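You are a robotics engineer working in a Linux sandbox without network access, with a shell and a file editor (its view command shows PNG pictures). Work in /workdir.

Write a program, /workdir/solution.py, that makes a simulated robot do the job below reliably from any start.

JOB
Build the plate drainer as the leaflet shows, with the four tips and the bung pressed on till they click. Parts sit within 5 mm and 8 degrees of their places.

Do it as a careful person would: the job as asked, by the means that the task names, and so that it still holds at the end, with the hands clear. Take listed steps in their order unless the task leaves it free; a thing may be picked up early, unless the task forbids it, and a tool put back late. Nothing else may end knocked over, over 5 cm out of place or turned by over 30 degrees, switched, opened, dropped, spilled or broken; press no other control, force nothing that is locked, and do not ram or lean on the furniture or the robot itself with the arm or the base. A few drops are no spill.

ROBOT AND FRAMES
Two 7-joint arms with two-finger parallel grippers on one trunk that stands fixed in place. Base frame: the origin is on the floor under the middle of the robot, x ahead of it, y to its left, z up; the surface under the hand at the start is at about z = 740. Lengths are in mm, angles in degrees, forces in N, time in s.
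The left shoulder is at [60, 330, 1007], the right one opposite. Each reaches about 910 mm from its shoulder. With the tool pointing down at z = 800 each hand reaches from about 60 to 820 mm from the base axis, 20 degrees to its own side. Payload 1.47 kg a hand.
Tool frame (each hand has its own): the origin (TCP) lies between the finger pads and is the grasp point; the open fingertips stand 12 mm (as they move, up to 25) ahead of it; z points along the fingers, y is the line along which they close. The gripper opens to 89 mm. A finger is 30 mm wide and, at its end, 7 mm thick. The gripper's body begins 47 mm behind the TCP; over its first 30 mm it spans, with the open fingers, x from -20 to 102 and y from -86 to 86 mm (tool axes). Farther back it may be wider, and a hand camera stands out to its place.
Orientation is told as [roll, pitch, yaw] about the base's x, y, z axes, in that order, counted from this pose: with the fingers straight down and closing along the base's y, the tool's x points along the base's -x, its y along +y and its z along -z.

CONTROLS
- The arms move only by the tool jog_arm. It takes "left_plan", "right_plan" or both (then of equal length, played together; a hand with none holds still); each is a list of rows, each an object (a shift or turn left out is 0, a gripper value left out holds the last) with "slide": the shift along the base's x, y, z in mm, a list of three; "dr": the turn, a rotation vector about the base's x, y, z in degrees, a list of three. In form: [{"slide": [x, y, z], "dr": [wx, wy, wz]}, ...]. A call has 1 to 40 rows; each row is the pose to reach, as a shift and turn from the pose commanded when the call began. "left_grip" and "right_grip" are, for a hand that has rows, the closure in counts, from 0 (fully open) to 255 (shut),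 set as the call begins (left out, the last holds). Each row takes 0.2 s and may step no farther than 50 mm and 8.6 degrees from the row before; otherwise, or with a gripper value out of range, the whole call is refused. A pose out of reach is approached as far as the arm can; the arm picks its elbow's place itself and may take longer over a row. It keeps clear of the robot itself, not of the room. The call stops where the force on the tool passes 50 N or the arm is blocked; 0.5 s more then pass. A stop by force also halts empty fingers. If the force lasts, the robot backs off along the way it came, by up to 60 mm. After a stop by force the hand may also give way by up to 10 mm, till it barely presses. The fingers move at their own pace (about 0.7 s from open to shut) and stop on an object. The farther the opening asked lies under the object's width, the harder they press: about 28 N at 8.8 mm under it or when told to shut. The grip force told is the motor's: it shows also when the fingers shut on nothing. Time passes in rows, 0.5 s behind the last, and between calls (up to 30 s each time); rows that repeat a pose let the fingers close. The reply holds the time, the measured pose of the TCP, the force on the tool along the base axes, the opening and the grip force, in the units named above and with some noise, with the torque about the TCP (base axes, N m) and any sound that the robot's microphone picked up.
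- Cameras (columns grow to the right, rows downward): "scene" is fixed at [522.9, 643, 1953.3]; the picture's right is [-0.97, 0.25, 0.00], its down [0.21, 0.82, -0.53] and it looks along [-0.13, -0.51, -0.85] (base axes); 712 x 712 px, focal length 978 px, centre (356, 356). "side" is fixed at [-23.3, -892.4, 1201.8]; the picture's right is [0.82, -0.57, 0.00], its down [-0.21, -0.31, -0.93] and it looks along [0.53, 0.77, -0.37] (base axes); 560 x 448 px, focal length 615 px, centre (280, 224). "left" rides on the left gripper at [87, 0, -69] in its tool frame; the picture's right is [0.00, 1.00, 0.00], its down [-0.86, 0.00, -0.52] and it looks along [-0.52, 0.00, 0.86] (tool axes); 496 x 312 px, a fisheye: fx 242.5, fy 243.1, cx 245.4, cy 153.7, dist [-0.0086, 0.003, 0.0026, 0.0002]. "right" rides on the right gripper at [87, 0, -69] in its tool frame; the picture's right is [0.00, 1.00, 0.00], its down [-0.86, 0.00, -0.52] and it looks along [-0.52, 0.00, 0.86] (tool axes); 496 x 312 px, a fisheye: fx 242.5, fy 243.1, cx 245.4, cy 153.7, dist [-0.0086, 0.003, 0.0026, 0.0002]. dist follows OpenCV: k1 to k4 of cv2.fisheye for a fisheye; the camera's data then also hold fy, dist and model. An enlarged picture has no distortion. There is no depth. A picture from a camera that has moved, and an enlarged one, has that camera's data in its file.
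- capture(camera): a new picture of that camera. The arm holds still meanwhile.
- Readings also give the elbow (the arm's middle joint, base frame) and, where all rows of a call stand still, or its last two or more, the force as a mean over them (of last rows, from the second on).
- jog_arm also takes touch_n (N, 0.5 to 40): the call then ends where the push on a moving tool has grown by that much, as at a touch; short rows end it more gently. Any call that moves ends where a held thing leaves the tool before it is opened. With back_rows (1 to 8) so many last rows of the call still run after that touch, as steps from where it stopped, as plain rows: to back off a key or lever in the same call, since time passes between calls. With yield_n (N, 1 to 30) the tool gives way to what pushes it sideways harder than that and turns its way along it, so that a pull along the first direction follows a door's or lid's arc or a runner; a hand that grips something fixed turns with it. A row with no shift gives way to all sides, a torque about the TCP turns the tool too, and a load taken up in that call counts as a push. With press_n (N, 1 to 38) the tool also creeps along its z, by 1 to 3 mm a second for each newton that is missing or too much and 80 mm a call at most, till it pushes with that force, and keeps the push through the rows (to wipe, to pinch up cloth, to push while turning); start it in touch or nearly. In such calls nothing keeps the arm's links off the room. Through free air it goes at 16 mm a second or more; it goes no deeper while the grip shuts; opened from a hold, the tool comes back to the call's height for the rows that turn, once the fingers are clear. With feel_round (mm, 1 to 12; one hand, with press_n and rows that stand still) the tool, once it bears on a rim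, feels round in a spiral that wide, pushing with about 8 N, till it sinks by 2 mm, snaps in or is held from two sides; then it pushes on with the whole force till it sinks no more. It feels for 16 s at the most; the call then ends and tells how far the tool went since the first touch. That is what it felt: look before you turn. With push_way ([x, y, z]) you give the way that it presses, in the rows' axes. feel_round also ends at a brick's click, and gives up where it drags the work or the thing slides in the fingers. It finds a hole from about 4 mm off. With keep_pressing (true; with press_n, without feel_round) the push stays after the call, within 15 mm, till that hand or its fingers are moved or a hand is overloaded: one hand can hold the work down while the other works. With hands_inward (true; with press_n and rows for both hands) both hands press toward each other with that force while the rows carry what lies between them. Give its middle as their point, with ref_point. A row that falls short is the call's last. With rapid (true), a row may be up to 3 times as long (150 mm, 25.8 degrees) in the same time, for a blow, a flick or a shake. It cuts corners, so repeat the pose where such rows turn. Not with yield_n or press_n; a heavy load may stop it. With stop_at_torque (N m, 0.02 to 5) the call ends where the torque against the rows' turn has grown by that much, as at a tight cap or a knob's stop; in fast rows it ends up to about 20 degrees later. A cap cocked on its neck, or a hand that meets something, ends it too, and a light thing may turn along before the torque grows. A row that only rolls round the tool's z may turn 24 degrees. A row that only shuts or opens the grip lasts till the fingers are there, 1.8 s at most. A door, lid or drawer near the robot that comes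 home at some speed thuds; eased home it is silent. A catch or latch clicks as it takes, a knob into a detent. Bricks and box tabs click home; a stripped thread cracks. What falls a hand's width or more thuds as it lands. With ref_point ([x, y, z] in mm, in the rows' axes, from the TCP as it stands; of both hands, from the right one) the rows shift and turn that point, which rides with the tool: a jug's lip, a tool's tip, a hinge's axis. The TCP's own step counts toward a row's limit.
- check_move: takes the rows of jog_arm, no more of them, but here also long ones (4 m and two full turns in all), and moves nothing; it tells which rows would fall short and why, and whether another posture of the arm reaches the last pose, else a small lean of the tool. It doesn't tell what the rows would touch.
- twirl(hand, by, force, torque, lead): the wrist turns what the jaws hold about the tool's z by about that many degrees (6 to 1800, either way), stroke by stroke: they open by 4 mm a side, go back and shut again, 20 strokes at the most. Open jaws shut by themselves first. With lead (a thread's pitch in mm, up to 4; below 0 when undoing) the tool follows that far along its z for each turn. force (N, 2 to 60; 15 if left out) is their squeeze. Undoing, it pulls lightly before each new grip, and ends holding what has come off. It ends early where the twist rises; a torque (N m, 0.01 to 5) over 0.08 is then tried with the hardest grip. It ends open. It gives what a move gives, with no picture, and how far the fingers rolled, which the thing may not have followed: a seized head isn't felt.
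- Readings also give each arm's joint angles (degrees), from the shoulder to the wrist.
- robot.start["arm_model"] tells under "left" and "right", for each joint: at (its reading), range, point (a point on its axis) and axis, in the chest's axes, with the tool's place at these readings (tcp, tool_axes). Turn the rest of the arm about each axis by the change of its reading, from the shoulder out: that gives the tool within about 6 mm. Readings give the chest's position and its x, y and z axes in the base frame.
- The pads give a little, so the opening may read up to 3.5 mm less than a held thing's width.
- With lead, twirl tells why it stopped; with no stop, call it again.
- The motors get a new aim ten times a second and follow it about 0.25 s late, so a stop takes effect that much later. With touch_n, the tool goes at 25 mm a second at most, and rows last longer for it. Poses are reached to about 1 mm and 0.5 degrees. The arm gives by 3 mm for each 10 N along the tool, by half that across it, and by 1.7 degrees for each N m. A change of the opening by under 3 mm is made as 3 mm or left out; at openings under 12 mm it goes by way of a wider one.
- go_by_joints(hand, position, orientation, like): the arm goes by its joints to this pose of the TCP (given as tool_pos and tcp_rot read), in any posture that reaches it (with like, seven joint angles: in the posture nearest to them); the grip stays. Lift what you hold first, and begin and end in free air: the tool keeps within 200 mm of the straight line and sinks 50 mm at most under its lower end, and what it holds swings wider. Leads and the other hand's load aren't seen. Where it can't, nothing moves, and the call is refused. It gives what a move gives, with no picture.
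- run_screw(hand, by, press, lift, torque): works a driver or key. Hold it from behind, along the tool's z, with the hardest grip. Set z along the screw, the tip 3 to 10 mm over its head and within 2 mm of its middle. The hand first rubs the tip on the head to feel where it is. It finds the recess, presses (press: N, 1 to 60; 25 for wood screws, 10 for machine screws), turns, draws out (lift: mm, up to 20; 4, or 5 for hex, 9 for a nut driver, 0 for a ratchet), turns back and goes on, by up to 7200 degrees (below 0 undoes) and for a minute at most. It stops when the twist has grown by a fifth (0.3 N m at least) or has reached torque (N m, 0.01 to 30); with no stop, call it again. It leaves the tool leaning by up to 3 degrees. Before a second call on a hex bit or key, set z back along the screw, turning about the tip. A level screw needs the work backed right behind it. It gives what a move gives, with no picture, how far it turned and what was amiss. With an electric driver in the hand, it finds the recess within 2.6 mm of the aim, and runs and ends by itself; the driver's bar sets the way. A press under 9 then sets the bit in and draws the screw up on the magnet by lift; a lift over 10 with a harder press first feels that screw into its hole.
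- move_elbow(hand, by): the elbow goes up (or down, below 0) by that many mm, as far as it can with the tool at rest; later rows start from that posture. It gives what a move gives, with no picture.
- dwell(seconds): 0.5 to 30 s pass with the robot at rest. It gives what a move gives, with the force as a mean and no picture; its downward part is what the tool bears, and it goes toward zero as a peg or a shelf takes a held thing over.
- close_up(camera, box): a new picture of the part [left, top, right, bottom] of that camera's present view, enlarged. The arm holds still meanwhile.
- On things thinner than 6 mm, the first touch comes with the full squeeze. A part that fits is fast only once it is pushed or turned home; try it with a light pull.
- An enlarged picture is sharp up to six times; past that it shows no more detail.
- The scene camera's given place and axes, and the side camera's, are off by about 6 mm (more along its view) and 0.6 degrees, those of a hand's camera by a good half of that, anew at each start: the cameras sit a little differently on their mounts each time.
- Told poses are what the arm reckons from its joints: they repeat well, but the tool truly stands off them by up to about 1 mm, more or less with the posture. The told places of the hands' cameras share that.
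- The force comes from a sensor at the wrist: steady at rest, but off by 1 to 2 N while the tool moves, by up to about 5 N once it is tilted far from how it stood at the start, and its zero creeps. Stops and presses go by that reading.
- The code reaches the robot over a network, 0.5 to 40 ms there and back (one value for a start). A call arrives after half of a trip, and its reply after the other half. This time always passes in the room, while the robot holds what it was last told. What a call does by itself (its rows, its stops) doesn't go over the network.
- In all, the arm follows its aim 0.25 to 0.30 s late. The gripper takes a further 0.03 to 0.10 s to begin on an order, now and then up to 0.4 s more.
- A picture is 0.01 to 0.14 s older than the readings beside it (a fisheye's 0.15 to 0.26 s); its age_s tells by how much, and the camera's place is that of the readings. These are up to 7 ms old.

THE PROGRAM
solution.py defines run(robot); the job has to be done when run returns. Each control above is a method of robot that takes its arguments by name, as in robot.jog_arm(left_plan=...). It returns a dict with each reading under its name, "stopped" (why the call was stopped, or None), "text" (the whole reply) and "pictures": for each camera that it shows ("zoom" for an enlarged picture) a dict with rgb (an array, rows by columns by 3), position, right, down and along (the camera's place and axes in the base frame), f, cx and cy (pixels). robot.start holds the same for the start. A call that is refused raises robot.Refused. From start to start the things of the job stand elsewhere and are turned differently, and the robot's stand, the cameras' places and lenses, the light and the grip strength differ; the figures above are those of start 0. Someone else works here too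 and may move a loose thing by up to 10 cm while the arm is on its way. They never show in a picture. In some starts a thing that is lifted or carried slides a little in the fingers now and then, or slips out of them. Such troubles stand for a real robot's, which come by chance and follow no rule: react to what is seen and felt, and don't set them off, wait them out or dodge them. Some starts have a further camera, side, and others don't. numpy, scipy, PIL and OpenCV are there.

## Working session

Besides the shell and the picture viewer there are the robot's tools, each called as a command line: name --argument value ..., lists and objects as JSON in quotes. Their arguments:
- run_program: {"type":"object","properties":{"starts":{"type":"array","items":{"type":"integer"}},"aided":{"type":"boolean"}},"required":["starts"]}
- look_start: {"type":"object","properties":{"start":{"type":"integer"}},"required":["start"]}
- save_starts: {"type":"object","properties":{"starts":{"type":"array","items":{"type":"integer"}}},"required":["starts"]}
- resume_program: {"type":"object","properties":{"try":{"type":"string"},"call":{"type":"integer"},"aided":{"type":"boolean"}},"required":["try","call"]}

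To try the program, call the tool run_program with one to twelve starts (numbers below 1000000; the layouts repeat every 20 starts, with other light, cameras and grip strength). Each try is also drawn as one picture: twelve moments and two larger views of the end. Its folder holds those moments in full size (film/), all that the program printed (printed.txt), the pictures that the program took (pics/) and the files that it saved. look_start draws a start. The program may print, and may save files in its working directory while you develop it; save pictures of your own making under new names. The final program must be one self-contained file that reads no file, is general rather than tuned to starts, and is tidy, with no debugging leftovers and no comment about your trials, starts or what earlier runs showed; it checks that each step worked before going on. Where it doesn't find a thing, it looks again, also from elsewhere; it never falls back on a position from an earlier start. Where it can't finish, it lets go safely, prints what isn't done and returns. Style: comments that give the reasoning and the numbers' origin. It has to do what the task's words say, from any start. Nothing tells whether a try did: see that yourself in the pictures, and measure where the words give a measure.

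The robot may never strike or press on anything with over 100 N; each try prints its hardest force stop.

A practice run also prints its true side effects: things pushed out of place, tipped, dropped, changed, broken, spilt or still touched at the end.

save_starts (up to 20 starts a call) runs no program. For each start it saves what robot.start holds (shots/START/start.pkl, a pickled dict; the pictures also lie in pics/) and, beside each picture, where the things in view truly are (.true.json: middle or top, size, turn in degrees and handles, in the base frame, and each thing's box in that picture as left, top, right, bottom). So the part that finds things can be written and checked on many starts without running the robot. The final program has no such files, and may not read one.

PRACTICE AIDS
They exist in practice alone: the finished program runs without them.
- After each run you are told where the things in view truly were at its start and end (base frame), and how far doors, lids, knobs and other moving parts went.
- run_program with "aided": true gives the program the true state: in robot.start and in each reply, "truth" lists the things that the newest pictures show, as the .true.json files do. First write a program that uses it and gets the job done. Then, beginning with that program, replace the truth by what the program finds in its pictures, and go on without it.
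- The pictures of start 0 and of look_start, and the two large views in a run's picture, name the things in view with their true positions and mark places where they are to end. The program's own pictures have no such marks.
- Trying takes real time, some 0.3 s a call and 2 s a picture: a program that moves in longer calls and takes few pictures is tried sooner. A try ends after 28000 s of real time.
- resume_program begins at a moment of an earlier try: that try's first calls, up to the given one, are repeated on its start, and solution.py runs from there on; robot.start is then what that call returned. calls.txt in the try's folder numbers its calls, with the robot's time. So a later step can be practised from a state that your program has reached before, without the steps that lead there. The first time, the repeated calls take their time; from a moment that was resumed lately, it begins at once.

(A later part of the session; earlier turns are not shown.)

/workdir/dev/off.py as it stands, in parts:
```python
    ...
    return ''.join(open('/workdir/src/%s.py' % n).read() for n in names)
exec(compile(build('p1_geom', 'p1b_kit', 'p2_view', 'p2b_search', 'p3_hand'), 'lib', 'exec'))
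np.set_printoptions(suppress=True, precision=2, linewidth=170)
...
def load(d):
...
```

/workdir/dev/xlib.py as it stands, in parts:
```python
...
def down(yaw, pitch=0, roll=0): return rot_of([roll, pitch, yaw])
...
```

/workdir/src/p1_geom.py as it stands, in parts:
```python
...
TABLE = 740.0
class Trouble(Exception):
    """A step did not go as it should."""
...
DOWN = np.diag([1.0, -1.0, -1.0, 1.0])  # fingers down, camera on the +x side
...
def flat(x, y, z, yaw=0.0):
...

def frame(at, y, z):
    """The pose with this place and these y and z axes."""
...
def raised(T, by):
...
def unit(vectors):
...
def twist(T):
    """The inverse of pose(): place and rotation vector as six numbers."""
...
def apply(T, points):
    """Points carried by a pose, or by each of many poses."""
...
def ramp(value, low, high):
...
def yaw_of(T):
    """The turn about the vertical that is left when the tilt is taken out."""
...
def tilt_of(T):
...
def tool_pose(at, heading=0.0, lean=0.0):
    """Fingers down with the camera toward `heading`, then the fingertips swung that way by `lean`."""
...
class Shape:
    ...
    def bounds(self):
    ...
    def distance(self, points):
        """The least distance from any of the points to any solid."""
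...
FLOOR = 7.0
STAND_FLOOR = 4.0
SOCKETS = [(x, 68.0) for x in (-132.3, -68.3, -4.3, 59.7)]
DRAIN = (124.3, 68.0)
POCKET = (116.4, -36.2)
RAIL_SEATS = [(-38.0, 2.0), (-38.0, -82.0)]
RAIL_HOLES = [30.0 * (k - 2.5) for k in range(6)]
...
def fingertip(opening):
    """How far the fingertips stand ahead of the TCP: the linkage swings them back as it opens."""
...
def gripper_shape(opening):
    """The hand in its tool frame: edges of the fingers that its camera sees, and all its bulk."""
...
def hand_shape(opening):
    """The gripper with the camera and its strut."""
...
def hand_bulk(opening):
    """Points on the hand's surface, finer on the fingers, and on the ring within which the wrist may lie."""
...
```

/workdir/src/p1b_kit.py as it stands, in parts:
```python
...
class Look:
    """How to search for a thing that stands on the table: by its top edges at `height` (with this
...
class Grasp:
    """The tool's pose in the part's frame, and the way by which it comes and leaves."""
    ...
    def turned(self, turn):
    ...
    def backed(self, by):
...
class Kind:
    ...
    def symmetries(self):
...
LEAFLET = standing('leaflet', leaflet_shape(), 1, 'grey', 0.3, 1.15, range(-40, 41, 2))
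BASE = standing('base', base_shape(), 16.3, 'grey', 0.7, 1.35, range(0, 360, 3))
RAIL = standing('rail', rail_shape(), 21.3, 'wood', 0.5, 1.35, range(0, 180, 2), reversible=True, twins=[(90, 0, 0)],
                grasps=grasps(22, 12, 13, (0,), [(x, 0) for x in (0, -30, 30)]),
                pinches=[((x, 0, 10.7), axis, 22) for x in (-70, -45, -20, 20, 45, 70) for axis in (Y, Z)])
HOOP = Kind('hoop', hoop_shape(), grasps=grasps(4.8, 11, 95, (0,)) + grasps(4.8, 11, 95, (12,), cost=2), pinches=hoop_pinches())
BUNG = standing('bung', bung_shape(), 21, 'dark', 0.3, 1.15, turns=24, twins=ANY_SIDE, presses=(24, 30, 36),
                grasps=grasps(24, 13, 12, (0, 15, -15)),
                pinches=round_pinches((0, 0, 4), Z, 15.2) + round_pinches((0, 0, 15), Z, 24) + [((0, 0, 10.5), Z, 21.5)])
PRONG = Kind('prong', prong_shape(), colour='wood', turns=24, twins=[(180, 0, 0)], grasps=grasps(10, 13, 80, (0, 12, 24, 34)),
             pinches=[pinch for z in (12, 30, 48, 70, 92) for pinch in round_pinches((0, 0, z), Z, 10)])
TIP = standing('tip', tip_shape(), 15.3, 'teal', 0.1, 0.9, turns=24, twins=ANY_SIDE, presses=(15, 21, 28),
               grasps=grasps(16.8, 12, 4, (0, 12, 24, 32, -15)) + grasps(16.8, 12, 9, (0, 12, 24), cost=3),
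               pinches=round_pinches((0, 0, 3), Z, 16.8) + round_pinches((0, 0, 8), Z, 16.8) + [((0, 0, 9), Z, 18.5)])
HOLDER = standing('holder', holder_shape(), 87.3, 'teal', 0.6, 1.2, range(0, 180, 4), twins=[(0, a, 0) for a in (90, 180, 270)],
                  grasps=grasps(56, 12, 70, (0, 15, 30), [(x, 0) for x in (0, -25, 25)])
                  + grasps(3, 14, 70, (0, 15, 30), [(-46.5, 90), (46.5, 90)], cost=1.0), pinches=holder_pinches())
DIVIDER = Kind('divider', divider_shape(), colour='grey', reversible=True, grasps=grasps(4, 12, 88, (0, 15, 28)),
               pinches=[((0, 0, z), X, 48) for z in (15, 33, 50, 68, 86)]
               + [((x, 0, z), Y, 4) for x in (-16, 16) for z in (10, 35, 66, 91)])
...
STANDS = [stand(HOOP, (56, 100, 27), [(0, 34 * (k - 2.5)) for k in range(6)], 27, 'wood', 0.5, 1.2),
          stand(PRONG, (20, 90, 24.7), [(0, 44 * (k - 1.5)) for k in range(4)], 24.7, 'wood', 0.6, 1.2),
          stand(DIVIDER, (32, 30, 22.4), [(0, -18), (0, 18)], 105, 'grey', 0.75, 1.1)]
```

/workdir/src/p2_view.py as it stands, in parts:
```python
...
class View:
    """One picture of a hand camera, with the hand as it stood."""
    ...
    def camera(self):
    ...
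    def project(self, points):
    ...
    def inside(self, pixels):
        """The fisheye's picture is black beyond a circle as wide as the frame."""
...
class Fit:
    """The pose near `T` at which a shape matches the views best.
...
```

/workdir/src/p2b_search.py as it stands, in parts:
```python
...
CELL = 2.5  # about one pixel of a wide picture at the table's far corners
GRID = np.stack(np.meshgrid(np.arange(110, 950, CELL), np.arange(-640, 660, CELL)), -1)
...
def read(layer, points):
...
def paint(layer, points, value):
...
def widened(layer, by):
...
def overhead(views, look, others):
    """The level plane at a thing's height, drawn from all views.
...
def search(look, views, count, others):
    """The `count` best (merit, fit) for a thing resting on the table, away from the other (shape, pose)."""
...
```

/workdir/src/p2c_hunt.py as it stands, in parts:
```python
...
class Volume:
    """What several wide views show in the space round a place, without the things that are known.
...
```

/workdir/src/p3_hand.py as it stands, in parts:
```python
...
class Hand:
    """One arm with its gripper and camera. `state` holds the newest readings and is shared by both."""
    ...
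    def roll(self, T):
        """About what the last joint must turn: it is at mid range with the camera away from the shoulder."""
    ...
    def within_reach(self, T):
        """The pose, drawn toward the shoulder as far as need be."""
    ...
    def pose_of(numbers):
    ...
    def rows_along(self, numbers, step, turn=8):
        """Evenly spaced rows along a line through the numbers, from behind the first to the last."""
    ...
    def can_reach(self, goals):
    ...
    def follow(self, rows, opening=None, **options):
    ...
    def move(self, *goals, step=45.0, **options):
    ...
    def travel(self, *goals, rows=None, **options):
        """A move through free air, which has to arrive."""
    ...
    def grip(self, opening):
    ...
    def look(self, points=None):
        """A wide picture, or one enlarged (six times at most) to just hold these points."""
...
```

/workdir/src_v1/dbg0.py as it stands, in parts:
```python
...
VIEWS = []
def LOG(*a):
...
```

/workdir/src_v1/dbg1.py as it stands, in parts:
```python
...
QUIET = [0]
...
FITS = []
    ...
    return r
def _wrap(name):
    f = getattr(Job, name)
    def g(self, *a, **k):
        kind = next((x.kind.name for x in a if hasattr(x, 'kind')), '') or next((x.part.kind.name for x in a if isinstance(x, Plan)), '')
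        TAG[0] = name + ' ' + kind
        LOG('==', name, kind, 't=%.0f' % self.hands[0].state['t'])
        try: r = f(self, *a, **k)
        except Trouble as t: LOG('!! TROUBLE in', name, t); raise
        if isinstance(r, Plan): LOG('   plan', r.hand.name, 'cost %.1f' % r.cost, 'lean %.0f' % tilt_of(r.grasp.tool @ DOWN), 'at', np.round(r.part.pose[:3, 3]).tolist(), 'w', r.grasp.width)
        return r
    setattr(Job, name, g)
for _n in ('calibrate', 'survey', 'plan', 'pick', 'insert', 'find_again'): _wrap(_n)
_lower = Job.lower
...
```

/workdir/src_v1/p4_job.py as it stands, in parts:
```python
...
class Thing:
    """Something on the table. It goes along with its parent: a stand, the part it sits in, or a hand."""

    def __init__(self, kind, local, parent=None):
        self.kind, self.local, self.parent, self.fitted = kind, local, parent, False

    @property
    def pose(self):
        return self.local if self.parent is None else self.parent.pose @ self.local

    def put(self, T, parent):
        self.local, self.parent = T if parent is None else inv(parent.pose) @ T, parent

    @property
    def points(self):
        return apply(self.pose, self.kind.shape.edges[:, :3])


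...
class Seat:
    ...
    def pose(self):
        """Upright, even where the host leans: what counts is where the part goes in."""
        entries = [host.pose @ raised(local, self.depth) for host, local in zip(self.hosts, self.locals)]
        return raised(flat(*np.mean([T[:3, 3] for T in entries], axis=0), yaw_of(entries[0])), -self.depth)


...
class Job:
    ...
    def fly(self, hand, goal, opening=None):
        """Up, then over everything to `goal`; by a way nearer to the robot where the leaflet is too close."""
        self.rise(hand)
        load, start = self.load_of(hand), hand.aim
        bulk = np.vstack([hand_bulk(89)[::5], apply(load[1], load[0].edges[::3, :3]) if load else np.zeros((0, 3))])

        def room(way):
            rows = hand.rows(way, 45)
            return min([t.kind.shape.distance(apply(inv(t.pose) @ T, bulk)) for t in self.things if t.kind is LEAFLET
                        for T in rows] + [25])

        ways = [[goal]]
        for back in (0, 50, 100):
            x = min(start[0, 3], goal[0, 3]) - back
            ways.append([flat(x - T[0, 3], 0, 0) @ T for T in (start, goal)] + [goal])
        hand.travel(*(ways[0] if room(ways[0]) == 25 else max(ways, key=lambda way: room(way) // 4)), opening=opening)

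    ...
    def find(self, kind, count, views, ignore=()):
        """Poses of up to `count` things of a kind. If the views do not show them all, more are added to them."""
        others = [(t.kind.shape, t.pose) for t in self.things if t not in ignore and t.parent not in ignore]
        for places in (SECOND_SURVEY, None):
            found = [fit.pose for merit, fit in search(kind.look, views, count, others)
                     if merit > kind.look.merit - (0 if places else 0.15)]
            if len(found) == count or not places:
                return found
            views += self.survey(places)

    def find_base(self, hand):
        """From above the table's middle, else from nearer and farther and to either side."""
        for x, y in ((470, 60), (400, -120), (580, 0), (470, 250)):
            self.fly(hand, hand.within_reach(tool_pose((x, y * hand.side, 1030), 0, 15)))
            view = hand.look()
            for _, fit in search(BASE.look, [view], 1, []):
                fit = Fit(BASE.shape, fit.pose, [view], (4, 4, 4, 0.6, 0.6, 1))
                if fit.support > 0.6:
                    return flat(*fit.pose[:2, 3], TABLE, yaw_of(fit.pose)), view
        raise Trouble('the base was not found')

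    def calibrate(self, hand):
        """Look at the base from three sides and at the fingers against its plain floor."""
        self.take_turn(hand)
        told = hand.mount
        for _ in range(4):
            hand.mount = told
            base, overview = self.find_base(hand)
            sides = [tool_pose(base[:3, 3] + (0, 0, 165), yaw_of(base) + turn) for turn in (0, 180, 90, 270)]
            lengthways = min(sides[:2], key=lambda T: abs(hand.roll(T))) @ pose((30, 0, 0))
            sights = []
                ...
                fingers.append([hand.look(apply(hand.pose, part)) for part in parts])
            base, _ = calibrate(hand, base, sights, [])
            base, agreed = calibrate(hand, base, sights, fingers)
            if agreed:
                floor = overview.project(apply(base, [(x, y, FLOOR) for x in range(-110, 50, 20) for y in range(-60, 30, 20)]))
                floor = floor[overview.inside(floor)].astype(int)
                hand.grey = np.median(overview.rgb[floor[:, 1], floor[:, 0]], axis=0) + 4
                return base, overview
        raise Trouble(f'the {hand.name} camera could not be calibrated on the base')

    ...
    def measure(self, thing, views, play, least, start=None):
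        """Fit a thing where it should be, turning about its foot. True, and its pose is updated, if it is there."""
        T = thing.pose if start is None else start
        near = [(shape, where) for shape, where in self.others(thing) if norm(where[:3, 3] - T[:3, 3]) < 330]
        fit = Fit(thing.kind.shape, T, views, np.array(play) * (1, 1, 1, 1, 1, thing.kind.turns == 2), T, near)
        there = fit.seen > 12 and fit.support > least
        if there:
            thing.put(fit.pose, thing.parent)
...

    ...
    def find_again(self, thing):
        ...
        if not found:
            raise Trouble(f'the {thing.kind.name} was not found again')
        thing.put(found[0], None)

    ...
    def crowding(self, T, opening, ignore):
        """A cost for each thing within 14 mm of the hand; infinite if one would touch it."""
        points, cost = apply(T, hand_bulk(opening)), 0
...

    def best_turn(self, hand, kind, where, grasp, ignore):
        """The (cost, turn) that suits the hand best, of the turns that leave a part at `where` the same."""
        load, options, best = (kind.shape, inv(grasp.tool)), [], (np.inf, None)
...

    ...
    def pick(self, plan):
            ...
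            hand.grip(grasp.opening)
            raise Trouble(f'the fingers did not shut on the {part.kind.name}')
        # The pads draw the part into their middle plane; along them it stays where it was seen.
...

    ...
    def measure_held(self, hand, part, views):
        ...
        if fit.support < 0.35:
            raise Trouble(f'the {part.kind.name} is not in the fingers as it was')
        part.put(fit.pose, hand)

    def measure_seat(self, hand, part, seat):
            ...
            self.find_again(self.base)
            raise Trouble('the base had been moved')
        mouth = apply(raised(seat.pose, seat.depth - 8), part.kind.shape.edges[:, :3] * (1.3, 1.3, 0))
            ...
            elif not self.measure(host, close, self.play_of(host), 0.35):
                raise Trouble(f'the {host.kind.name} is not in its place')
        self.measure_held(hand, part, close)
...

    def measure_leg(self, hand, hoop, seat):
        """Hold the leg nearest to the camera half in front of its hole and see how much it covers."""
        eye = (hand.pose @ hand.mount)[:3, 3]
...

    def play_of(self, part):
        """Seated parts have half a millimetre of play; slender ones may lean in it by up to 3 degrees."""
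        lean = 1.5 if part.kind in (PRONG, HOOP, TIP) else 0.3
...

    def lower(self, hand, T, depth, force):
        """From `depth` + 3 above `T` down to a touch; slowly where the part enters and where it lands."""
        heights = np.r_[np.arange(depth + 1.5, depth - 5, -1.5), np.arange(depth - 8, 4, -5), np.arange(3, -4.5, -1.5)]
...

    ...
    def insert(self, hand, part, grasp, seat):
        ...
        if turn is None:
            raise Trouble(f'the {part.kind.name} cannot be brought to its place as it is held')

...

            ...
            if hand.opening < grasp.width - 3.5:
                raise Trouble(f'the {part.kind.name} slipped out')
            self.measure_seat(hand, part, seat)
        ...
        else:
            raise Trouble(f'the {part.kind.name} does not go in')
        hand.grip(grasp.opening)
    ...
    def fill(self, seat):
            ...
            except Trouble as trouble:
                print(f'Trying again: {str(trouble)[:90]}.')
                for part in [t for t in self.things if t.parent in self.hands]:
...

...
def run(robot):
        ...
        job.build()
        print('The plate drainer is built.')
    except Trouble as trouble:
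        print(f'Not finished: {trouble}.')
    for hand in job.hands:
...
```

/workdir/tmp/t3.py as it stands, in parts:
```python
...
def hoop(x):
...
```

```bash
cd /workdir && cat > src/p4_scene.py <<'E'


# ---------------------------------------------------------------- what is on the table

CRUISE = TABLE + 143  # an empty hand travels above the tallest part, a prong with its tip (130 mm)


class Thing:
    """Something on the table. It goes along with its parent: a stand, the part it sits in, or a hand."""

    def __init__(self, kind, local, parent=None):
        self.kind, self.local, self.parent = kind, local, parent
        self.lost = False  # it is only somewhere near its pose
        self.fallen = False  # it lies or leans in some way of its own
        self.clicked = False
        self.grasp = None  # while it is held

    @property
    def pose(self):
        return self.local if self.parent is None else self.parent.pose @ self.local

    def put(self, T, parent):
        self.local, self.parent = T if parent is None else inv(parent.pose) @ T, parent

    @property
    def points(self):
        return apply(self.pose, self.kind.shape.edges[:, :3])

    @property
    def middle(self):
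        return apply(self.pose, self.kind.shape.middle)


@dataclass(eq=False)
class Seat:
    """Where a part belongs: `locals` on the parts of the seats in `bearers`, `depth` below where it first meets them."""
    kind: Kind
    bearers: list
    locals: list
    depth: float
    part: Thing = None

    @property
    def hosts(self):
        return [seat.part for seat in self.bearers]

    @property
    def pose(self):
        """Upright, even where the host leans: what counts is where the part goes in."""
        entries = [host.pose @ raised(local, self.depth) for host, local in zip(self.hosts, self.locals)]
        return raised(flat(*np.mean([T[:3, 3] for T in entries], axis=0), yaw_of(entries[0])), -self.depth)

    def take(self, part):
        self.part, part.parent, part.local, part.fallen = part, self.hosts[0], self.locals[0], False

    def holds(self, T):
        """Whether a part at `T` is in this seat: its foot within 3 mm, and leaning by no more than its play allows."""
        off = inv(self.pose) @ T @ self.kind.symmetries
        return ((norm(off[:, :3, 3], axis=1) < 3) & (tilt_of(off) < 5) & (abs(yaw_of(off)) < 8)).any()


def leaflet_steps(base):
    """The seats of the leaflet's steps 2 to 8; the base of step 1 stays where it lies."""
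    def in_base(kind, places, z, depth, yaw=0):
        return [Seat(kind, [Seat(BASE, [], [], 0, base)], [flat(x, y, z, yaw)], depth) for x, y in places]

    rails, prongs, holder = in_base(RAIL, RAIL_SEATS, FLOOR, 16), in_base(PRONG, SOCKETS, FLOOR, 22), in_base(HOLDER, [POCKET], FLOOR, 12, 90)
    return [rails,
            [Seat(HOOP, rails, [flat(x, -42, 0, 90), flat(x, 42, 0, 90)], 22) for x in RAIL_HOLES],
            in_base(BUNG, [DRAIN], 8.5, 9.5),
            prongs,
            [Seat(TIP, [prong], [flat(0, 0, 104)], 10) for prong in prongs],
            holder,
            [Seat(DIVIDER, holder, [flat(x, 0, 4.5, 90)], 82.5) for x in (-15, 15)]]


class Scene:
    def __init__(self):
        self.things, self.steps = [], []
        self.clutter = np.zeros(GRID.shape[:2], np.uint8)  # where something else lies
        self.safe = np.zeros(GRID.shape[:2], np.uint8)  # where there surely is table

    def known(self, *but):
        return [thing for thing in self.things if thing not in but and not thing.lost]

    def others(self, *but):
        return [(thing.kind.shape, thing.pose) for thing in self.known(*but)]

    def held_by(self, hand):
        return next((thing for thing in self.things if thing.parent is hand), None)

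    def loose(self, kind):
        fitted = [seat.part for seats in self.steps for seat in seats]
        return [thing for thing in self.things if thing.kind is kind and thing not in fitted]

    def map_table(self, views):
        """The table reaches at least as far as the things that stand on it. What is neither table nor kit is clutter."""
        paint(self.safe, np.vstack([thing.points for thing in self.things]), 1)
        table = overhead(views, Look(None, 0, 'grey', 0, 0), self.others())[..., 3]
        covered = np.zeros_like(self.safe)
        for thing in self.things:
            paint(covered, thing.points, 1)
        foreign = np.uint8(table < 0.35) * (1 - widened(covered, 20))
        self.clutter = cv2.morphologyEx(foreign, cv2.MORPH_OPEN, np.ones((2, 2)))

    def terrain(self, *but):
        """The height of everything; clutter is taken for 45 mm, more than the caps and rings next door have."""
        heights = np.float32(TABLE + 45 * self.clutter)
        boxes = np.vstack([apply(thing.pose, thing.kind.shape.boxes) for thing in self.known(*but)])
        for box in boxes[np.argsort(boxes[..., 2].max(1))]:
            paint(heights, box, float(box[:, 2].max()))
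        return heights

    def risk(self, *but):
        """How bad it would be to drop a part there: among hoops or clutter, on the leaflet or near the table's edge."""
        tangle = np.zeros_like(self.safe)
        for thing in self.known(*but):
            if thing.kind in (HOOP, LEAFLET):
                paint(tangle, thing.points, 1)
        layers = (4.0, tangle, 30), (2.0, 1 - self.safe, 35), (2.0, 1 - self.safe, 5), (1.0, self.clutter, 25)
        return cv2.blur(sum(weight * widened(layer, by) for weight, layer, by in layers), (9, 9))

    def crowding(self, T, opening, but=None):
        """A cost for each thing within 14 mm of the hand; infinite if one would touch it."""
        points = apply(T, hand_bulk(opening))
        if points[:, 2].min() < TABLE + 1:
            return np.inf
        cost = 6.0 * read(self.clutter, points[points[:, 2] < TABLE + 45]).any()
        for thing in self.known(but):
            gap = gap_to(thing.kind.shape, apply(inv(thing.pose), points))
            if gap < 1.5:
                return np.inf
            cost += ((14 - gap) / 6) ** 2
        return cost


def gap_to(shape, points):
    """The distance from the points to a shape, if it is under 14 mm."""
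    near = points[((points > shape.bounds[0] - 14) & (points < shape.bounds[1] + 14)).all(1)]
    return min(shape.distance(near), 14) if len(near) else 14


def lift_needed(terrain, points):
    """By how much a set of points (or each of many sets) must rise to be above the terrain."""
    return (read(terrain, points) - points[..., 2]).max(-1)


def bulk_of(hand, part):
    """Points on a hand and on what it holds, in the tool frame."""
    points = hand_bulk(round(hand.opening))[::7]
    return points if part is None else np.vstack([points, apply(part.local, part.kind.shape.edges[::3, :3])])


def low_way(scene, hand, part, goal):
    """Rows that carry a part to `goal` 15 mm above all that is on the way.

    Of many curves it takes the one that is short, low and clear of bad places, so that a part that
    slips out does not fall far and can be picked up again.
    """
    ends, share = hand.numbers([goal]), np.linspace(0, 1, 41)[:, None]
    numbers = ends[0] + ramp(share, 0.15, 0.85) * (ends[1] - ends[0])
    bends = np.random.default_rng(0).normal(size=(2, 240, 1, 2)) * np.linspace(0, 220, 240)[:, None, None]
    poses = np.tile([hand.pose_of(row) for row in numbers], (240, 1, 1, 1))
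    poses[..., :2, 3] = ends[0, :2] + share * (ends[1] - ends[0])[:2] + 3 * share * (1 - share) * ((1 - share) * bends[0] + share * bends[1])
    poses[..., 2, 3] += 15 + lift_needed(widened(scene.terrain(part), 12), apply(poses, bulk_of(hand, part)))
    poses[..., 2, 3] = maximum_filter1d(poses[..., 2, 3], 5)  # the arm cuts corners
    carried = apply(poses @ part.local, part.kind.shape.boxes[[0, -1]].reshape(-1, 3))
    weight = 1 + (carried[..., 2].min(-1) - TABLE) / 50 + read(scene.risk(part), carried.mean(-2)) + np.minimum(hand.effort(poses), 200) / 4
    best = poses[(weight[:, 1:] * norm(np.diff(poses[..., :3, 3], axis=1), axis=2)).sum(1).argmin()]
    numbers[:, :3] = best[:, :3, 3]
    numbers[:3, 2], numbers[-3:, 2] = np.maximum(numbers[:3, 2], ends[0, 2]), np.maximum(numbers[-3:, 2], ends[1, 2])
    return (hand.rows_along(np.array([ends[0], numbers[0]]), 12) + [hand.pose_of(numbers[0])] + hand.rows_along(numbers, 22)
            + [hand.pose_of(numbers[-1])] + hand.rows_along(np.array([numbers[-1], ends[1]]), 18) + [goal])
E
cat > src/p5_plan.py <<'E'


# ---------------------------------------------------------------- choosing hand and grasp

@dataclass
class Plan:
    """Who picks which part, and how. With `via`, the part is first brought to that pose: to be
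    handed over to `taker` with the grasp `second`, or else to be set down."""
    cost: float
    hand: Hand = None
    part: Thing = None
    grasp: Grasp = None
    via: np.ndarray = None
    taker: Hand = None
    second: Grasp = None


def cheaper(*plans):
    return min(plans, key=lambda plan: plan.cost)


def cruising(T, points):
    """The pose straight above or below `T` at which these points in it clear everything."""
    return raised(T, CRUISE - apply(T, points)[:, 2].min())


# Fingertips this far past the pinched point, which lies this far beside the fingers' middle.
BITES = [(12, 0), (8, 0), (5, 0), (3, 0)] + [(bite, aside) for bite in (8, 5, 3) for aside in (12, -12)]
# Where the hands may meet, their fingertips' middle: the y axis runs from the right hand to the left.
MEETINGS = np.array([flat(x, y, 950, yaw) @ pose(turn=(0, spin, 0)) for x in (340, 410, 480) for y in (-100, 0, 100)
                     for yaw in (-25, 0, 25) for spin in range(0, 360, 30)])


class Planner:
    def __init__(self, scene, hands):
        self.scene, self.hands = scene, hands
        self.failed = []  # (hand, tool pose) of picks that did not work

    def effort(self, hand, tools):
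        """At these poses and on the way down to them."""
        above = tools.copy()
        above[..., 2, 3] = np.maximum(tools[..., 2, 3], CRUISE + 28)
        cost = np.maximum(hand.effort(tools), hand.effort(above))
        for T in [T for by, T in self.failed if by is hand]:
            cost = cost + 12 * ((norm(tools[..., :3, 3] - T[:3, 3], axis=-1) < 15) & (abs(tools - T)[..., :3, :3].max((-1, -2)) < 0.4))
        return cost

    def crowding(self, part, where, grasp):
        """On the hand's way in. The last 2 mm are left out: the fingertips may end on what bears the part."""
        cost, upright = 0, min(abs(where[2, 2]), where[2, :3] @ grasp.back) > 0.99
        for by in (0,) if upright else (0, 15, 35, 70):
            cost = max(cost, self.scene.crowding(raised(where @ grasp.backed(by), 2), grasp.opening, part))
            if cost == np.inf or gap_to(part.kind.shape, apply(grasp.backed(by), hand_bulk(grasp.opening))) < 1.5:
                return np.inf
        return cost

    def best_turn(self, hand, part, where, grasp):
        """The (cost, turn) that suits the hand best, of the turns that leave a part at `where` the same."""
        turns, best = part.kind.symmetries, (np.inf, None)
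        efforts = self.effort(hand, where @ turns @ grasp.tool)
        for k in np.argsort(efforts):
            if efforts[k] < best[0]:
                cost = efforts[k] + self.crowding(part, where, grasp.turned(turns[k]))
                best = (cost, turns[k]) if cost < best[0] else best
        return best

    def plan(self, seat):
        """Straight to the seat if that can be done, else by way of the other hand, else by way of a better place."""
        parts = self.scene.loose(seat.kind)
        if not parts:
            raise Trouble(f'no {seat.kind.name} is left')
        parts = [part for part in parts if part.fallen][:1] or parts

        @functools.cache
        def at_seat(hand, grasp):
            return grasp.cost + self.best_turn(hand, parts[0], seat.pose, grasp)[0]

        best = self.direct(parts, at_seat)
        if best.cost > 20:
            best = cheaper(best, self.by_other_hand(parts[0], at_seat))
        if best.hand is None:
            best = self.by_better_place(parts[0])
        if best.hand is None:
            raise Trouble(f'no hand can get at the {seat.kind.name}')
        return best

    def direct(self, parts, at_seat):
        best = Plan(np.inf)
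        for grasp, hand, part in itertools.product(parts[0].kind.grasps, self.hands, parts):
            # A parked hand has to change places first. A part at the end of a row comes out more freely.
            cost = 0.4 * (abs(hand.pose[1, 3]) > 480) + sum(norm(other.middle - part.middle) < 50 for other in parts)
            if cost + grasp.cost < best.cost and cost + at_seat(hand, grasp) < best.cost:
                more, turn = self.best_turn(hand, part, part.pose, grasp)
                if turn is not None:
                    best = cheaper(best, Plan(cost + at_seat(hand, grasp) + more, hand, part, grasp.turned(turn)))
        return best

    def pinches(self, part):
        """Yields the ways to pick a part up as it lies, about in the order of their cost."""
        up, options = part.pose[2, :3], []
        for point, axis, width in part.kind.pinches:
            slope = axis @ up
            if abs(slope) < 0.65:
                back = unit(up - slope * axis)
                for side, lean, (bite, aside) in itertools.product((1, -1), (0, 15, -15, 30, -28, 45), BITES):
                    tool = frame(point, side * axis, -back) @ pose(turn=(0, lean, 0)) @ pose((aside, 0, bite - fingertip(width)))
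                    cost = (slope / 0.2) ** 2 + (lean / 20) ** 2 + abs(aside) / 8 + 8 / bite
                    options.append(Grasp(tool, width, width + 11, cost, back))
        tools = part.pose @ np.array([grasp.tool for grasp in options])
        fingers = apply(tools, [(x, 0, 25) for x in (-15.5, 15.5)])[..., 2].min(1)
        costs = np.array([self.effort(hand, tools) for hand in self.hands]) + [grasp.cost for grasp in options]
        costs[:, fingers < TABLE - 4] = np.inf
        for side, k in zip(*np.unravel_index(np.argsort(costs, axis=None)[:min(np.isfinite(costs).sum(), 1500)], costs.shape)):
            grasp = options[k]
            for variant in (grasp, replace(grasp, back=-grasp.tool[:3, 2]), replace(grasp, opening=grasp.width + 6, cost=2 + grasp.cost)):
                crowding = self.crowding(part, part.pose, variant)
                if crowding < np.inf:
                    yield costs[side, k], Plan(costs[side, k] + variant.cost - grasp.cost + crowding, self.hands[side], part, variant)
                    break

    def meeting(self, plan, taker, second, risk):
        """The plan, ending with a hand-over at the place that suits both arms best."""
        left, right = (plan.grasp, second)[::plan.hand.side]
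        across, up = unit(right.tool[:3, 2] - left.tool[:3, 2]), unit(-right.tool[:3, 2] - left.tool[:3, 2])
        if norm(up) < 0.5:  # the hands face each other
            up = left.tool[:3, 0]
        poses = MEETINGS @ inv(frame((left.tool[:3, 3] + right.tool[:3, 3]) / 2, across, up))
        costs = plan.hand.effort(poses @ plan.grasp.tool) + taker.effort(poses @ second.tool) + read(risk, MEETINGS[:, :3, 3]) / 3
        return replace(plan, cost=plan.cost + costs.min(), via=poses[costs.argmin()], taker=taker, second=second)

    @staticmethod
    def fit_together(first, second):
        """Whether two hands can hold a part, and come and go along their fingers. Their bodies are known less well."""
        points, shape = hand_bulk(second.opening), hand_shape(first.opening)
        for one, two in ((0, 0), (0, 15), (15, 0), (0, 40), (40, 0)):
            placed = apply(inv(first.tool @ pose((0, 0, -one))) @ second.tool @ pose((0, 0, -two)), points)
            if gap_to(shape, placed) < 2 or gap_to(shape, placed[points[:, 2] < -20]) < 8:
                return False
        return True

    def by_other_hand(self, part, at_seat):
        """One hand picks the part up as it lies and holds it out; the other takes it as it has to go in."""
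        best, risk = Plan(np.inf), self.scene.risk(part)
        turns = part.kind.symmetries[::3 if part.kind.turns == 24 else 1]
        for least, first in itertools.islice(self.pinches(part), 150):
            if least + 6 > best.cost:
                break
            taker = self.hands[first.hand is self.hands[0]]
            for grasp, turn in itertools.product(part.kind.grasps, turns):
                plan, second = replace(first, cost=first.cost + at_seat(taker, grasp) + 4), grasp.turned(turn)
                if plan.cost + 2 < best.cost and second.tool[:3, 2] @ first.grasp.tool[:3, 2] < 0.6:
                    plan = self.meeting(plan, taker, second, risk)
                    if plan.cost < best.cost and self.fit_together(first.grasp, second):
                        best = plan
        if best.hand is not None:
            points = [apply(grasp.tool, hand_bulk(grasp.opening)) for grasp in (best.grasp, best.second)]
            best.via = cruising(best.via, np.vstack([*points, part.kind.shape.edges[:, :3]]))
        return best

    def by_better_place(self, part):
        for plan in sorted([plan for _, plan in itertools.islice(self.pinches(part), 30)], key=lambda plan: plan.cost):
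            plan.via = self.resting_place(plan.hand, part, plan.grasp)
            if plan.via is not None:
                return plan
        return Plan(np.inf)

    def resting_place(self, hand, part, grasp):
        """A pose on free table, which both hands reach well, for a part that is held by this grasp."""
        terrain, shape = self.scene.terrain(part), part.kind.shape
        room = CELL * cv2.distanceTransform(np.uint8(terrain <= TABLE) * self.scene.safe, cv2.DIST_L2, 5)[::8, ::8]
        spots, room = GRID[::8, ::8][room > 15], room[room > 15]
        tools = np.array([[tool_pose((*spot, TABLE + 30), heading) for heading in (-60, 0, 60)] for spot in spots])
        costs = 250 / room + sum(np.minimum(other.effort(tools).min(1), 8) for other in self.hands)
        costs += 8 * (norm(spots - part.middle[:2], axis=1) < 40) * (part.parent is not hand)
        faces = [pose(turn=turn) for turn in ((0, 0, 0), (180, 0, 0), (90, 0, 0), (-90, 0, 0), (0, 90, 0), (0, -90, 0))]
        faces = [pose((0, 0, -apply(face, shape.bounds)[:, 2].min())) @ face for face in faces]
        faces = [pose(-apply(face, shape.middle) * (1, 1, 0)) @ face for face in faces]
        best = np.argsort(costs)[:20]
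        poses = np.array([[flat(*spots[k], TABLE, yaw) @ face for yaw in range(0, 360, 30) for face in faces] for k in best])
        points = np.vstack([apply(grasp.tool, hand_bulk(grasp.opening)[::7]), shape.edges[::3, :3]])
        costs = costs[best, None] + self.effort(hand, poses @ grasp.tool) + tilt_of(poses) / 60
        costs[lift_needed(widened(terrain, 8), apply(poses, points)) > 2] = np.inf
        return poses.reshape(-1, 4, 4)[costs.argmin()] if costs.min() < np.inf else None

    def viewpoint(self, hand, target, azimuth):
        """The (cost, tool pose) for a look at the target from above and from that side."""
        tools = np.array([cruising(tool_pose((0, 0, 0), heading, lean), [(-16, 0, 26)])
                          for heading in range(0, 360, 20) for lean in (0, 15, 30)])
        tools, radii = np.tile(tools, (4, 1, 1)), np.repeat([150, 110, 70, 20], len(tools))
        eyes = target[:2] + radii[:, None] * flat(0, 0, 0, azimuth)[:2, 0]
        tools[:, :2, 3] = eyes - (tools @ hand.mount)[:, :2, 3]
        cameras = tools @ hand.mount
        aside = np.degrees(np.arccos((unit(target - cameras[:, :3, 3]) * cameras[:, :3, 2]).sum(1)))
        costs = hand.effort(tools) / 2 + (aside / 18) ** 2 + (150 - radii) / 25
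        return next(((costs[k], tools[k]) for k in np.argsort(costs)
                     if costs[k] < 15 and self.scene.crowding(tools[k], 89) < 2.5), (15, None))
E
cat > src/p6_job.py <<'E'


# ---------------------------------------------------------------- getting about and finding things

# Survey places (x, y to the hand's own side, lean): the first two see the whole table, the rest see behind things.
SURVEY = [(540, 330, 31), (390, 380, 10)]
SECOND_SURVEY = [(380, 170, 10), (600, 170, 20), (580, 490, 20)]


class Scout:
    """Moves the hands about the table and keeps the scene true to it."""

    def __init__(self, robot):
        state = dict(robot.start)
        self.hands = [Hand(robot, name, state) for name in ('left', 'right')]
        self.scene, self.base = Scene(), None
        self.planner = Planner(self.scene, self.hands)

    def above(self, hand, T):
        return cruising(T, np.vstack([bulk_of(hand, self.scene.held_by(hand)), (-16, 0, 26), (16, 0, 26)]))

    def rise(self, hand):
        T = self.above(hand, hand.aim)
        if T[2, 3] > hand.aim[2, 3] + 3:
            hand.travel(T, step=30)

    def park(self, hand):
        T = tool_pose((330, 500 * hand.side, 1030), 30 * hand.side)
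        if norm(hand.pose[:3, 3] - T[:3, 3]) > 20:
            self.fly(hand, T)

    def take_turn(self, hand):
        for other in self.hands:
            if other is not hand:
                self.park(other)

    def fly(self, hand, goal, opening=None):
        """Up, then over everything to `goal`; by a way nearer to the robot where the leaflet is too close."""
        self.rise(hand)
        start, bulk = hand.aim, np.vstack([hand_bulk(89)[::7], bulk_of(hand, self.scene.held_by(hand))])

        def room(way):
            points = apply(np.array(hand.rows(way, 45)), bulk).reshape(-1, 3)
            return min([gap_to(t.kind.shape, apply(inv(t.pose), points)) for t in self.scene.things if t.kind is LEAFLET] + [14])

        ways = [[goal]]
        for back in (0, 50, 100):
            x = min(start[0, 3], goal[0, 3]) - back
            ways.append([flat(x - T[0, 3], 0, 0) @ T for T in (start, goal)] + [goal])
        hand.travel(*(ways[0] if room(ways[0]) == 14 else max(ways, key=room)), opening=opening)

    def survey(self, places):
        views = []
        for hand in self.hands:
            self.take_turn(hand)
            for x, y, lean in places:
                self.fly(hand, tool_pose((x, y * hand.side, 1030), 0, lean), opening=None if self.scene.held_by(hand) else 89)
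                views.append(hand.look())
        return views

    def circle(self, target, count, points=None):
        """Pictures of a place from several sides, by the free hand that gets round it best."""
        tours = {hand: [self.planner.viewpoint(hand, target, 45 + 360 * k / count) for k in range(count)]
                 for hand in self.hands if self.scene.held_by(hand) is None}
        hand, views = min(tours, key=lambda hand: sum(cost for cost, _ in tours[hand]) + 2 * (abs(hand.pose[1, 3]) > 480)), []
        stops = sorted([T for _, T in tours[hand] if T is not None], key=hand.roll)
        self.take_turn(hand)
        for T in stops[::-1 if hand.roll(hand.aim) > 0 else 1]:
            try:
                self.fly(hand, T, opening=89)
            except Trouble:
                continue  # the other sides will do
            views.append(hand.look(points))
        return views

    def find(self, kind, count, views, ignore=()):
        """Poses of up to `count` things of a kind. If the views do not show them all, more are added to them."""
        others = self.scene.others(*[t for t in self.scene.things if t in ignore or t.parent in ignore])
        for places in (SECOND_SURVEY, None):
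            found = [fit.pose for merit, fit in search(kind.look, views, count, others)
                     if merit > kind.look.merit - (0 if places else 0.15)]
            if len(found) == count or not places:
                return found
            views += self.survey(places)

    def find_base(self, hand):
        """From above the table's middle, else from nearer and farther and to either side."""
        for x, y in ((470, 60), (400, -120), (580, 0), (470, 250)):
            self.fly(hand, hand.within_reach(tool_pose((x, y * hand.side, 1030), 0, 15)))
            view = hand.look()
            for _, fit in search(BASE.look, [view], 1, []):
                fit = Fit(BASE.shape, fit.pose, [view], (4, 4, 4, 0.6, 0.6, 1))
                if fit.support > 0.6:
                    return flat(*fit.pose[:2, 3], TABLE, yaw_of(fit.pose)), view
        raise Trouble('the base was not found')

    def calibrate(self, hand):
        """Look at the base from three sides and at the fingers against its plain floor."""
        self.take_turn(hand)
        told = hand.mount
        for _ in range(4):
            hand.mount = told
            base, overview = self.find_base(hand)
            sides = [tool_pose(base[:3, 3] + (0, 0, 165), yaw_of(base) + turn) for turn in (0, 180, 90, 270)]
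            lengthways = min(sides[:2], key=lambda T: abs(hand.roll(T))) @ pose((30, 0, 0))
            sights = []
            for T in sorted(sorted(sides, key=lambda T: abs(hand.roll(T)))[:3], key=hand.roll) + [lengthways]:
                self.fly(hand, hand.within_reach(T), opening=89)
                sights.append([hand.look()])
            if Fit(BASE.shape, base, sights[-1], (4, 4, 4, 0.6, 0.6, 1)).support < 0.6:
                continue
            hand.travel(raised(hand.aim, -65))
            sights[-1], fingers = [hand.look()], []
            for opening in (89, 37):
                hand.grip(opening)
                edges = gripper_shape(hand.opening).edges[:, :3]
                parts = [edges] if opening < 50 else [edges[edges[:, 1] > 0], edges[edges[:, 1] < 0]]
                fingers.append([hand.look(apply(hand.pose, part)) for part in parts])
            base, _ = calibrate(hand, base, sights, [])
            base, agreed = calibrate(hand, base, sights, fingers)
            if agreed:
                floor = overview.project(apply(base, [(x, y, FLOOR) for x in range(-110, 50, 20) for y in range(-60, 30, 20)]))
                floor = floor[overview.inside(floor)].astype(int)
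                hand.grey = np.median(overview.rgb[floor[:, 1], floor[:, 0]], axis=0) + 4
                return base, overview
        raise Trouble(f'the {hand.name} camera could not be calibrated on the base')

    def take_stock(self):
        views = [View(hand, hand.lens) for hand in self.hands] + self.survey(SURVEY)
        for hand in self.hands[::-1]:
            base, overview = self.calibrate(hand)
            views.append(overview)
        self.base, things = Thing(BASE, base), self.scene.things
        things.append(self.base)
        for kind, count in ((LEAFLET, 1), (RAIL, 2), (HOLDER, 1)):
            things += [Thing(kind, T) for T in self.find(kind, count, views)]
        for kind, part, slots in STANDS:
            for T in self.find(kind, 1, views):
                stand = Thing(kind, T)
                things += [stand] + [Thing(part, flat(x, y, STAND_FLOOR), stand) for x, y in slots]
        for kind, count in ((BUNG, 1), (TIP, 4)):
            things += [Thing(kind, T) for T in self.find(kind, count, views)]
        self.scene.map_table(views)
        self.scene.steps = leaflet_steps(self.base)

    def measure(self, thing, views, play, least, start=None):
        """Fit a thing where it should be, turning about its foot. True, and its pose is updated, if it is there."""
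        T = thing.pose if start is None else start
        near = [(shape, where) for shape, where in self.scene.others(thing) if norm(where[:3, 3] - T[:3, 3]) < 330]
        axes = None if thing.fallen else T
        fit = Fit(thing.kind.shape, T, views, np.array(play) * (1, 1, 1, 1, 1, thing.kind.turns == 2), axes, near)
        there = fit.seen > 12 and fit.support > least
        if there:
            thing.put(fit.pose, thing.parent)
        return there

    def measure_on_table(self, thing, views, least=0.5):
        level = flat(*thing.pose[:2, 3], TABLE, yaw_of(thing.pose))
        return self.measure(thing, views, (2, 2, 0.6, 0.15, 0.15, 1), least, level)

    def find_again(self, thing):
        """The base or a stand is not where it was: search the table anew."""
        found = self.find(thing.kind, 1, self.survey(SURVEY), [thing])
        if not found:
            raise Trouble(f'the {thing.kind.name} was not found again')
        thing.put(found[0], None)

    def locate(self, part):
        """Find a part that fell or was moved, however it lies: near where it was, then ever farther from there."""
        kind, known, others = part.kind, self.scene.known(), self.scene.others()
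        places = sorted(itertools.product((300, 500, 700), range(-400, 401, 200)), key=lambda at: norm(at - part.middle[:2]))
        for place in [part.middle[:2], *places]:
            views = self.circle(np.r_[place, TABLE + 20], 4)
            guesses = Volume(views, place, kind.colour, known).guesses(kind.shape, 6) if len(views) > 1 else []
            fits = [(score, fit_fallen(kind, T, views, others, 2.5)) for score, T in guesses]
            for score, fit in sorted(fits, key=lambda pair: -pair[0] - pair[1].support)[:2]:
                if score + fit.support > 0.7:
                    part.put(fit.pose, None)
                    fit = fit_fallen(kind, fit.pose, self.circle(part.middle, 3, part.points), others, 1.5)
                    if fit.support > 0.5:
                        return self.note(part, fit.pose)
        raise Trouble(f'the {kind.name} was not found again')

    def note(self, part, T):
        """Where a lost part was found: it may have dropped right into a seat, or stand as it did."""
        part.lost = False
        for seat in itertools.chain(*self.scene.steps):
            if seat.kind is part.kind and seat.part is None and seat.holds(T) and (part.clicked or not part.kind.presses):
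                return seat.take(part)
        part.fallen = tilt_of(T) > 5 or abs(T[2, 3] - TABLE) > 2.5
        if part.kind.turns == 24 and tilt_of(T) % 175 > 5:  # any roll is as good: let a pinch's axis be level
            T = frame(T[:3, 3], unit(np.cross(Z, T[:3, 2])), T[:3, 2])
        part.put(T, None)


# ---------------------------------------------------------------- the job

# Offsets for new tries at a hole; the narrowest, a divider's slot, leaves 0.8 mm a side.
NUDGES = [(0, 0), (0, 0), (0, 0.8), (0, -0.8), (1, 0), (-1, 0), (1, 1), (-1, -1), (1, -1), (-1, 1)]


class Job(Scout):
    # ---- picking up and setting down

    def sight(self, hand, part):
        """Measure a part that is to be picked; it or its stand may have been moved."""
        stand = part.parent
        if stand is not None and not self.measure_on_table(stand, [hand.look()], 0.35):
            self.find_again(stand)
            raise Trouble(f'the {stand.kind.name} had been moved')
        views = [hand.look(part.points)]
        if part.fallen:
            there = self.measure(part, views, (0.6, 0.6, 0.6, 0.6, 0.6, 0.6), 0.3)
        elif stand is None:
            there = self.measure_on_table(part, views, 0.4)
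        else:
            there = self.measure(part, views, (0.6, 0.6, 0.3, 0.8, 0.8, 0.7), 0.4)
        if not there:
            part.lost = True
            raise Trouble(f'the {part.kind.name} is not where it was')

    def grab(self, hand, part, grasp):
        """Shut the fingers on a part. They draw it into their middle plane; along them it stays where it was seen."""
        x, _, z, _, pitch, _ = twist(inv(hand.pose) @ part.pose @ grasp.tool)
        hand.grip(0)
        if not max(grasp.width - 3.5, 1.5) < hand.opening < grasp.width + 2.5:
            hand.grip(grasp.opening)
            raise Trouble(f'the fingers did not shut on the {part.kind.name}')
        part.local, part.parent, part.grasp = pose((x, 0, z), (0, pitch, 0)) @ inv(grasp.tool), hand, grasp

    def check_hold(self, part):
        if part.parent.opening < part.grasp.width / 2:
            raise Trouble(f'the {part.kind.name} slipped out')

    def pick(self, plan):
        hand, part, grasp = plan.hand, plan.part, plan.grasp
        self.take_turn(hand)
        self.planner.failed.append((hand, part.pose @ grasp.tool))
        tips = apply(grasp.tool, (0, 0, fingertip(grasp.opening)))
        clear = ((part.kind.shape.edges[:, :3] - tips) @ grasp.back).max() + 10  # the fingers are off the part from here

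        def tool(back):
            return part.pose @ grasp.backed(back)

        start = max(self.above(hand, tool(clear)), tool(clear), key=lambda T: T[2, 3])
        if not hand.can_reach([self.above(hand, hand.aim), start, tool(0)] + ([plan.via @ grasp.tool] if plan.taker else [])):
            raise Trouble(f'the {hand.name} arm cannot take the {part.kind.name} in that way')
        self.fly(hand, start, opening=grasp.opening)
        self.sight(hand, part)
        if hand.pose[2, 3] > tool(clear)[2, 3] + 44:
            hand.travel(raised(tool(clear), 20), step=30)
            self.sight(hand, part)
        hand.travel(tool(clear), step=12)
        deeper = 1.5 * part.fallen  # what lies flat is pinched with the fingertips on the table
        touched = hand.move(tool(3), tool(-deeper), step=5, touch_n=3 if part.fallen else 4)
        try:
            if touched and norm(hand.pose[:3, 3] - tool(0)[:3, 3]) > 4:
                raise Trouble(f'the fingers met something on their way to the {part.kind.name}')
            if touched:  # the fingertips swing forward as they shut
                hand.play([hand.aim @ pose((0, 0, min(fingertip(grasp.opening) - fingertip(grasp.width), 0) - 0.2))] * 2)
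            self.grab(hand, part, grasp)
        except Trouble:
            hand.move(tool(clear), step=10)
            part.lost = part.parent is None
            raise
        self.planner.failed.pop()

    def carry(self, part, goal):
        hand = part.parent
        hand.travel(goal, rows=low_way(self.scene, hand, part, goal))
        self.check_hold(part)

    def hand_over(self, plan):
        giver, taker, part = plan.hand, plan.taker, plan.part
        self.carry(part, plan.via @ plan.grasp.tool)
        self.fly(taker, part.pose @ plan.second.tool @ pose((0, 0, -130)), opening=plan.second.opening)
        clear = ((part.kind.shape.edges[:, :3] - plan.second.tool[:3, 3]) @ -plan.second.tool[:3, 2]).max() + 35
        for play in (2.0, 0.8):
            taker.travel(part.pose @ plan.second.tool @ pose((0, 0, -clear - 10 * play)), step=20)
            views = [hand.look(part.points) for hand in self.hands]
            hands = [(hand_shape(round(hand.opening)), hand.pose) for hand in self.hands]
            fit = Fit(part.kind.shape, part.pose, views, play * np.array([1, 0.5, 1, 1.5, 2, 1.5]), giver.pose @ pose((0, 0, 20)), hands)
            self.check_hold(part)
            if fit.support < 0.3:
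                raise Trouble(f'the {part.kind.name} is not in the fingers as it was')
            part.put(fit.pose, giver)
        T = part.pose @ plan.second.tool
        taker.travel(T @ pose((0, 0, -clear)), step=10)
        if taker.move(T, step=5, touch_n=4) and norm(taker.pose[:3, 3] - T[:3, 3]) > 3:
            taker.move(T @ pose((0, 0, -130)), step=20)
            raise Trouble(f'the {taker.name} hand could not get round the {part.kind.name}')
        self.grab(taker, part, plan.second)
        giver.grip(plan.grasp.opening)
        giver.travel(giver.aim @ pose((0, 0, -45)), giver.aim @ pose((0, 0, -120)), step=20)
        self.park(giver)

    def let_go(self, part, back):
        hand, grasp = part.parent, part.grasp
        hand.grip(grasp.opening)
        away = part.pose[:3, :3] @ grasp.back
        part.put(part.pose, None)
        part.grasp, part.lost = None, True
        hand.travel(pose(back * away) @ hand.aim, step=10)
        self.rise(hand)

    def set_down(self, part, where=None):
        hand = part.parent
        self.take_turn(hand)
        where = self.planner.resting_place(hand, part, replace(part.grasp, tool=inv(part.local))) if where is None else where
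        if where is None:
            raise Trouble(f'there is no room to set the {part.kind.name} down')
        T = where @ inv(part.local)
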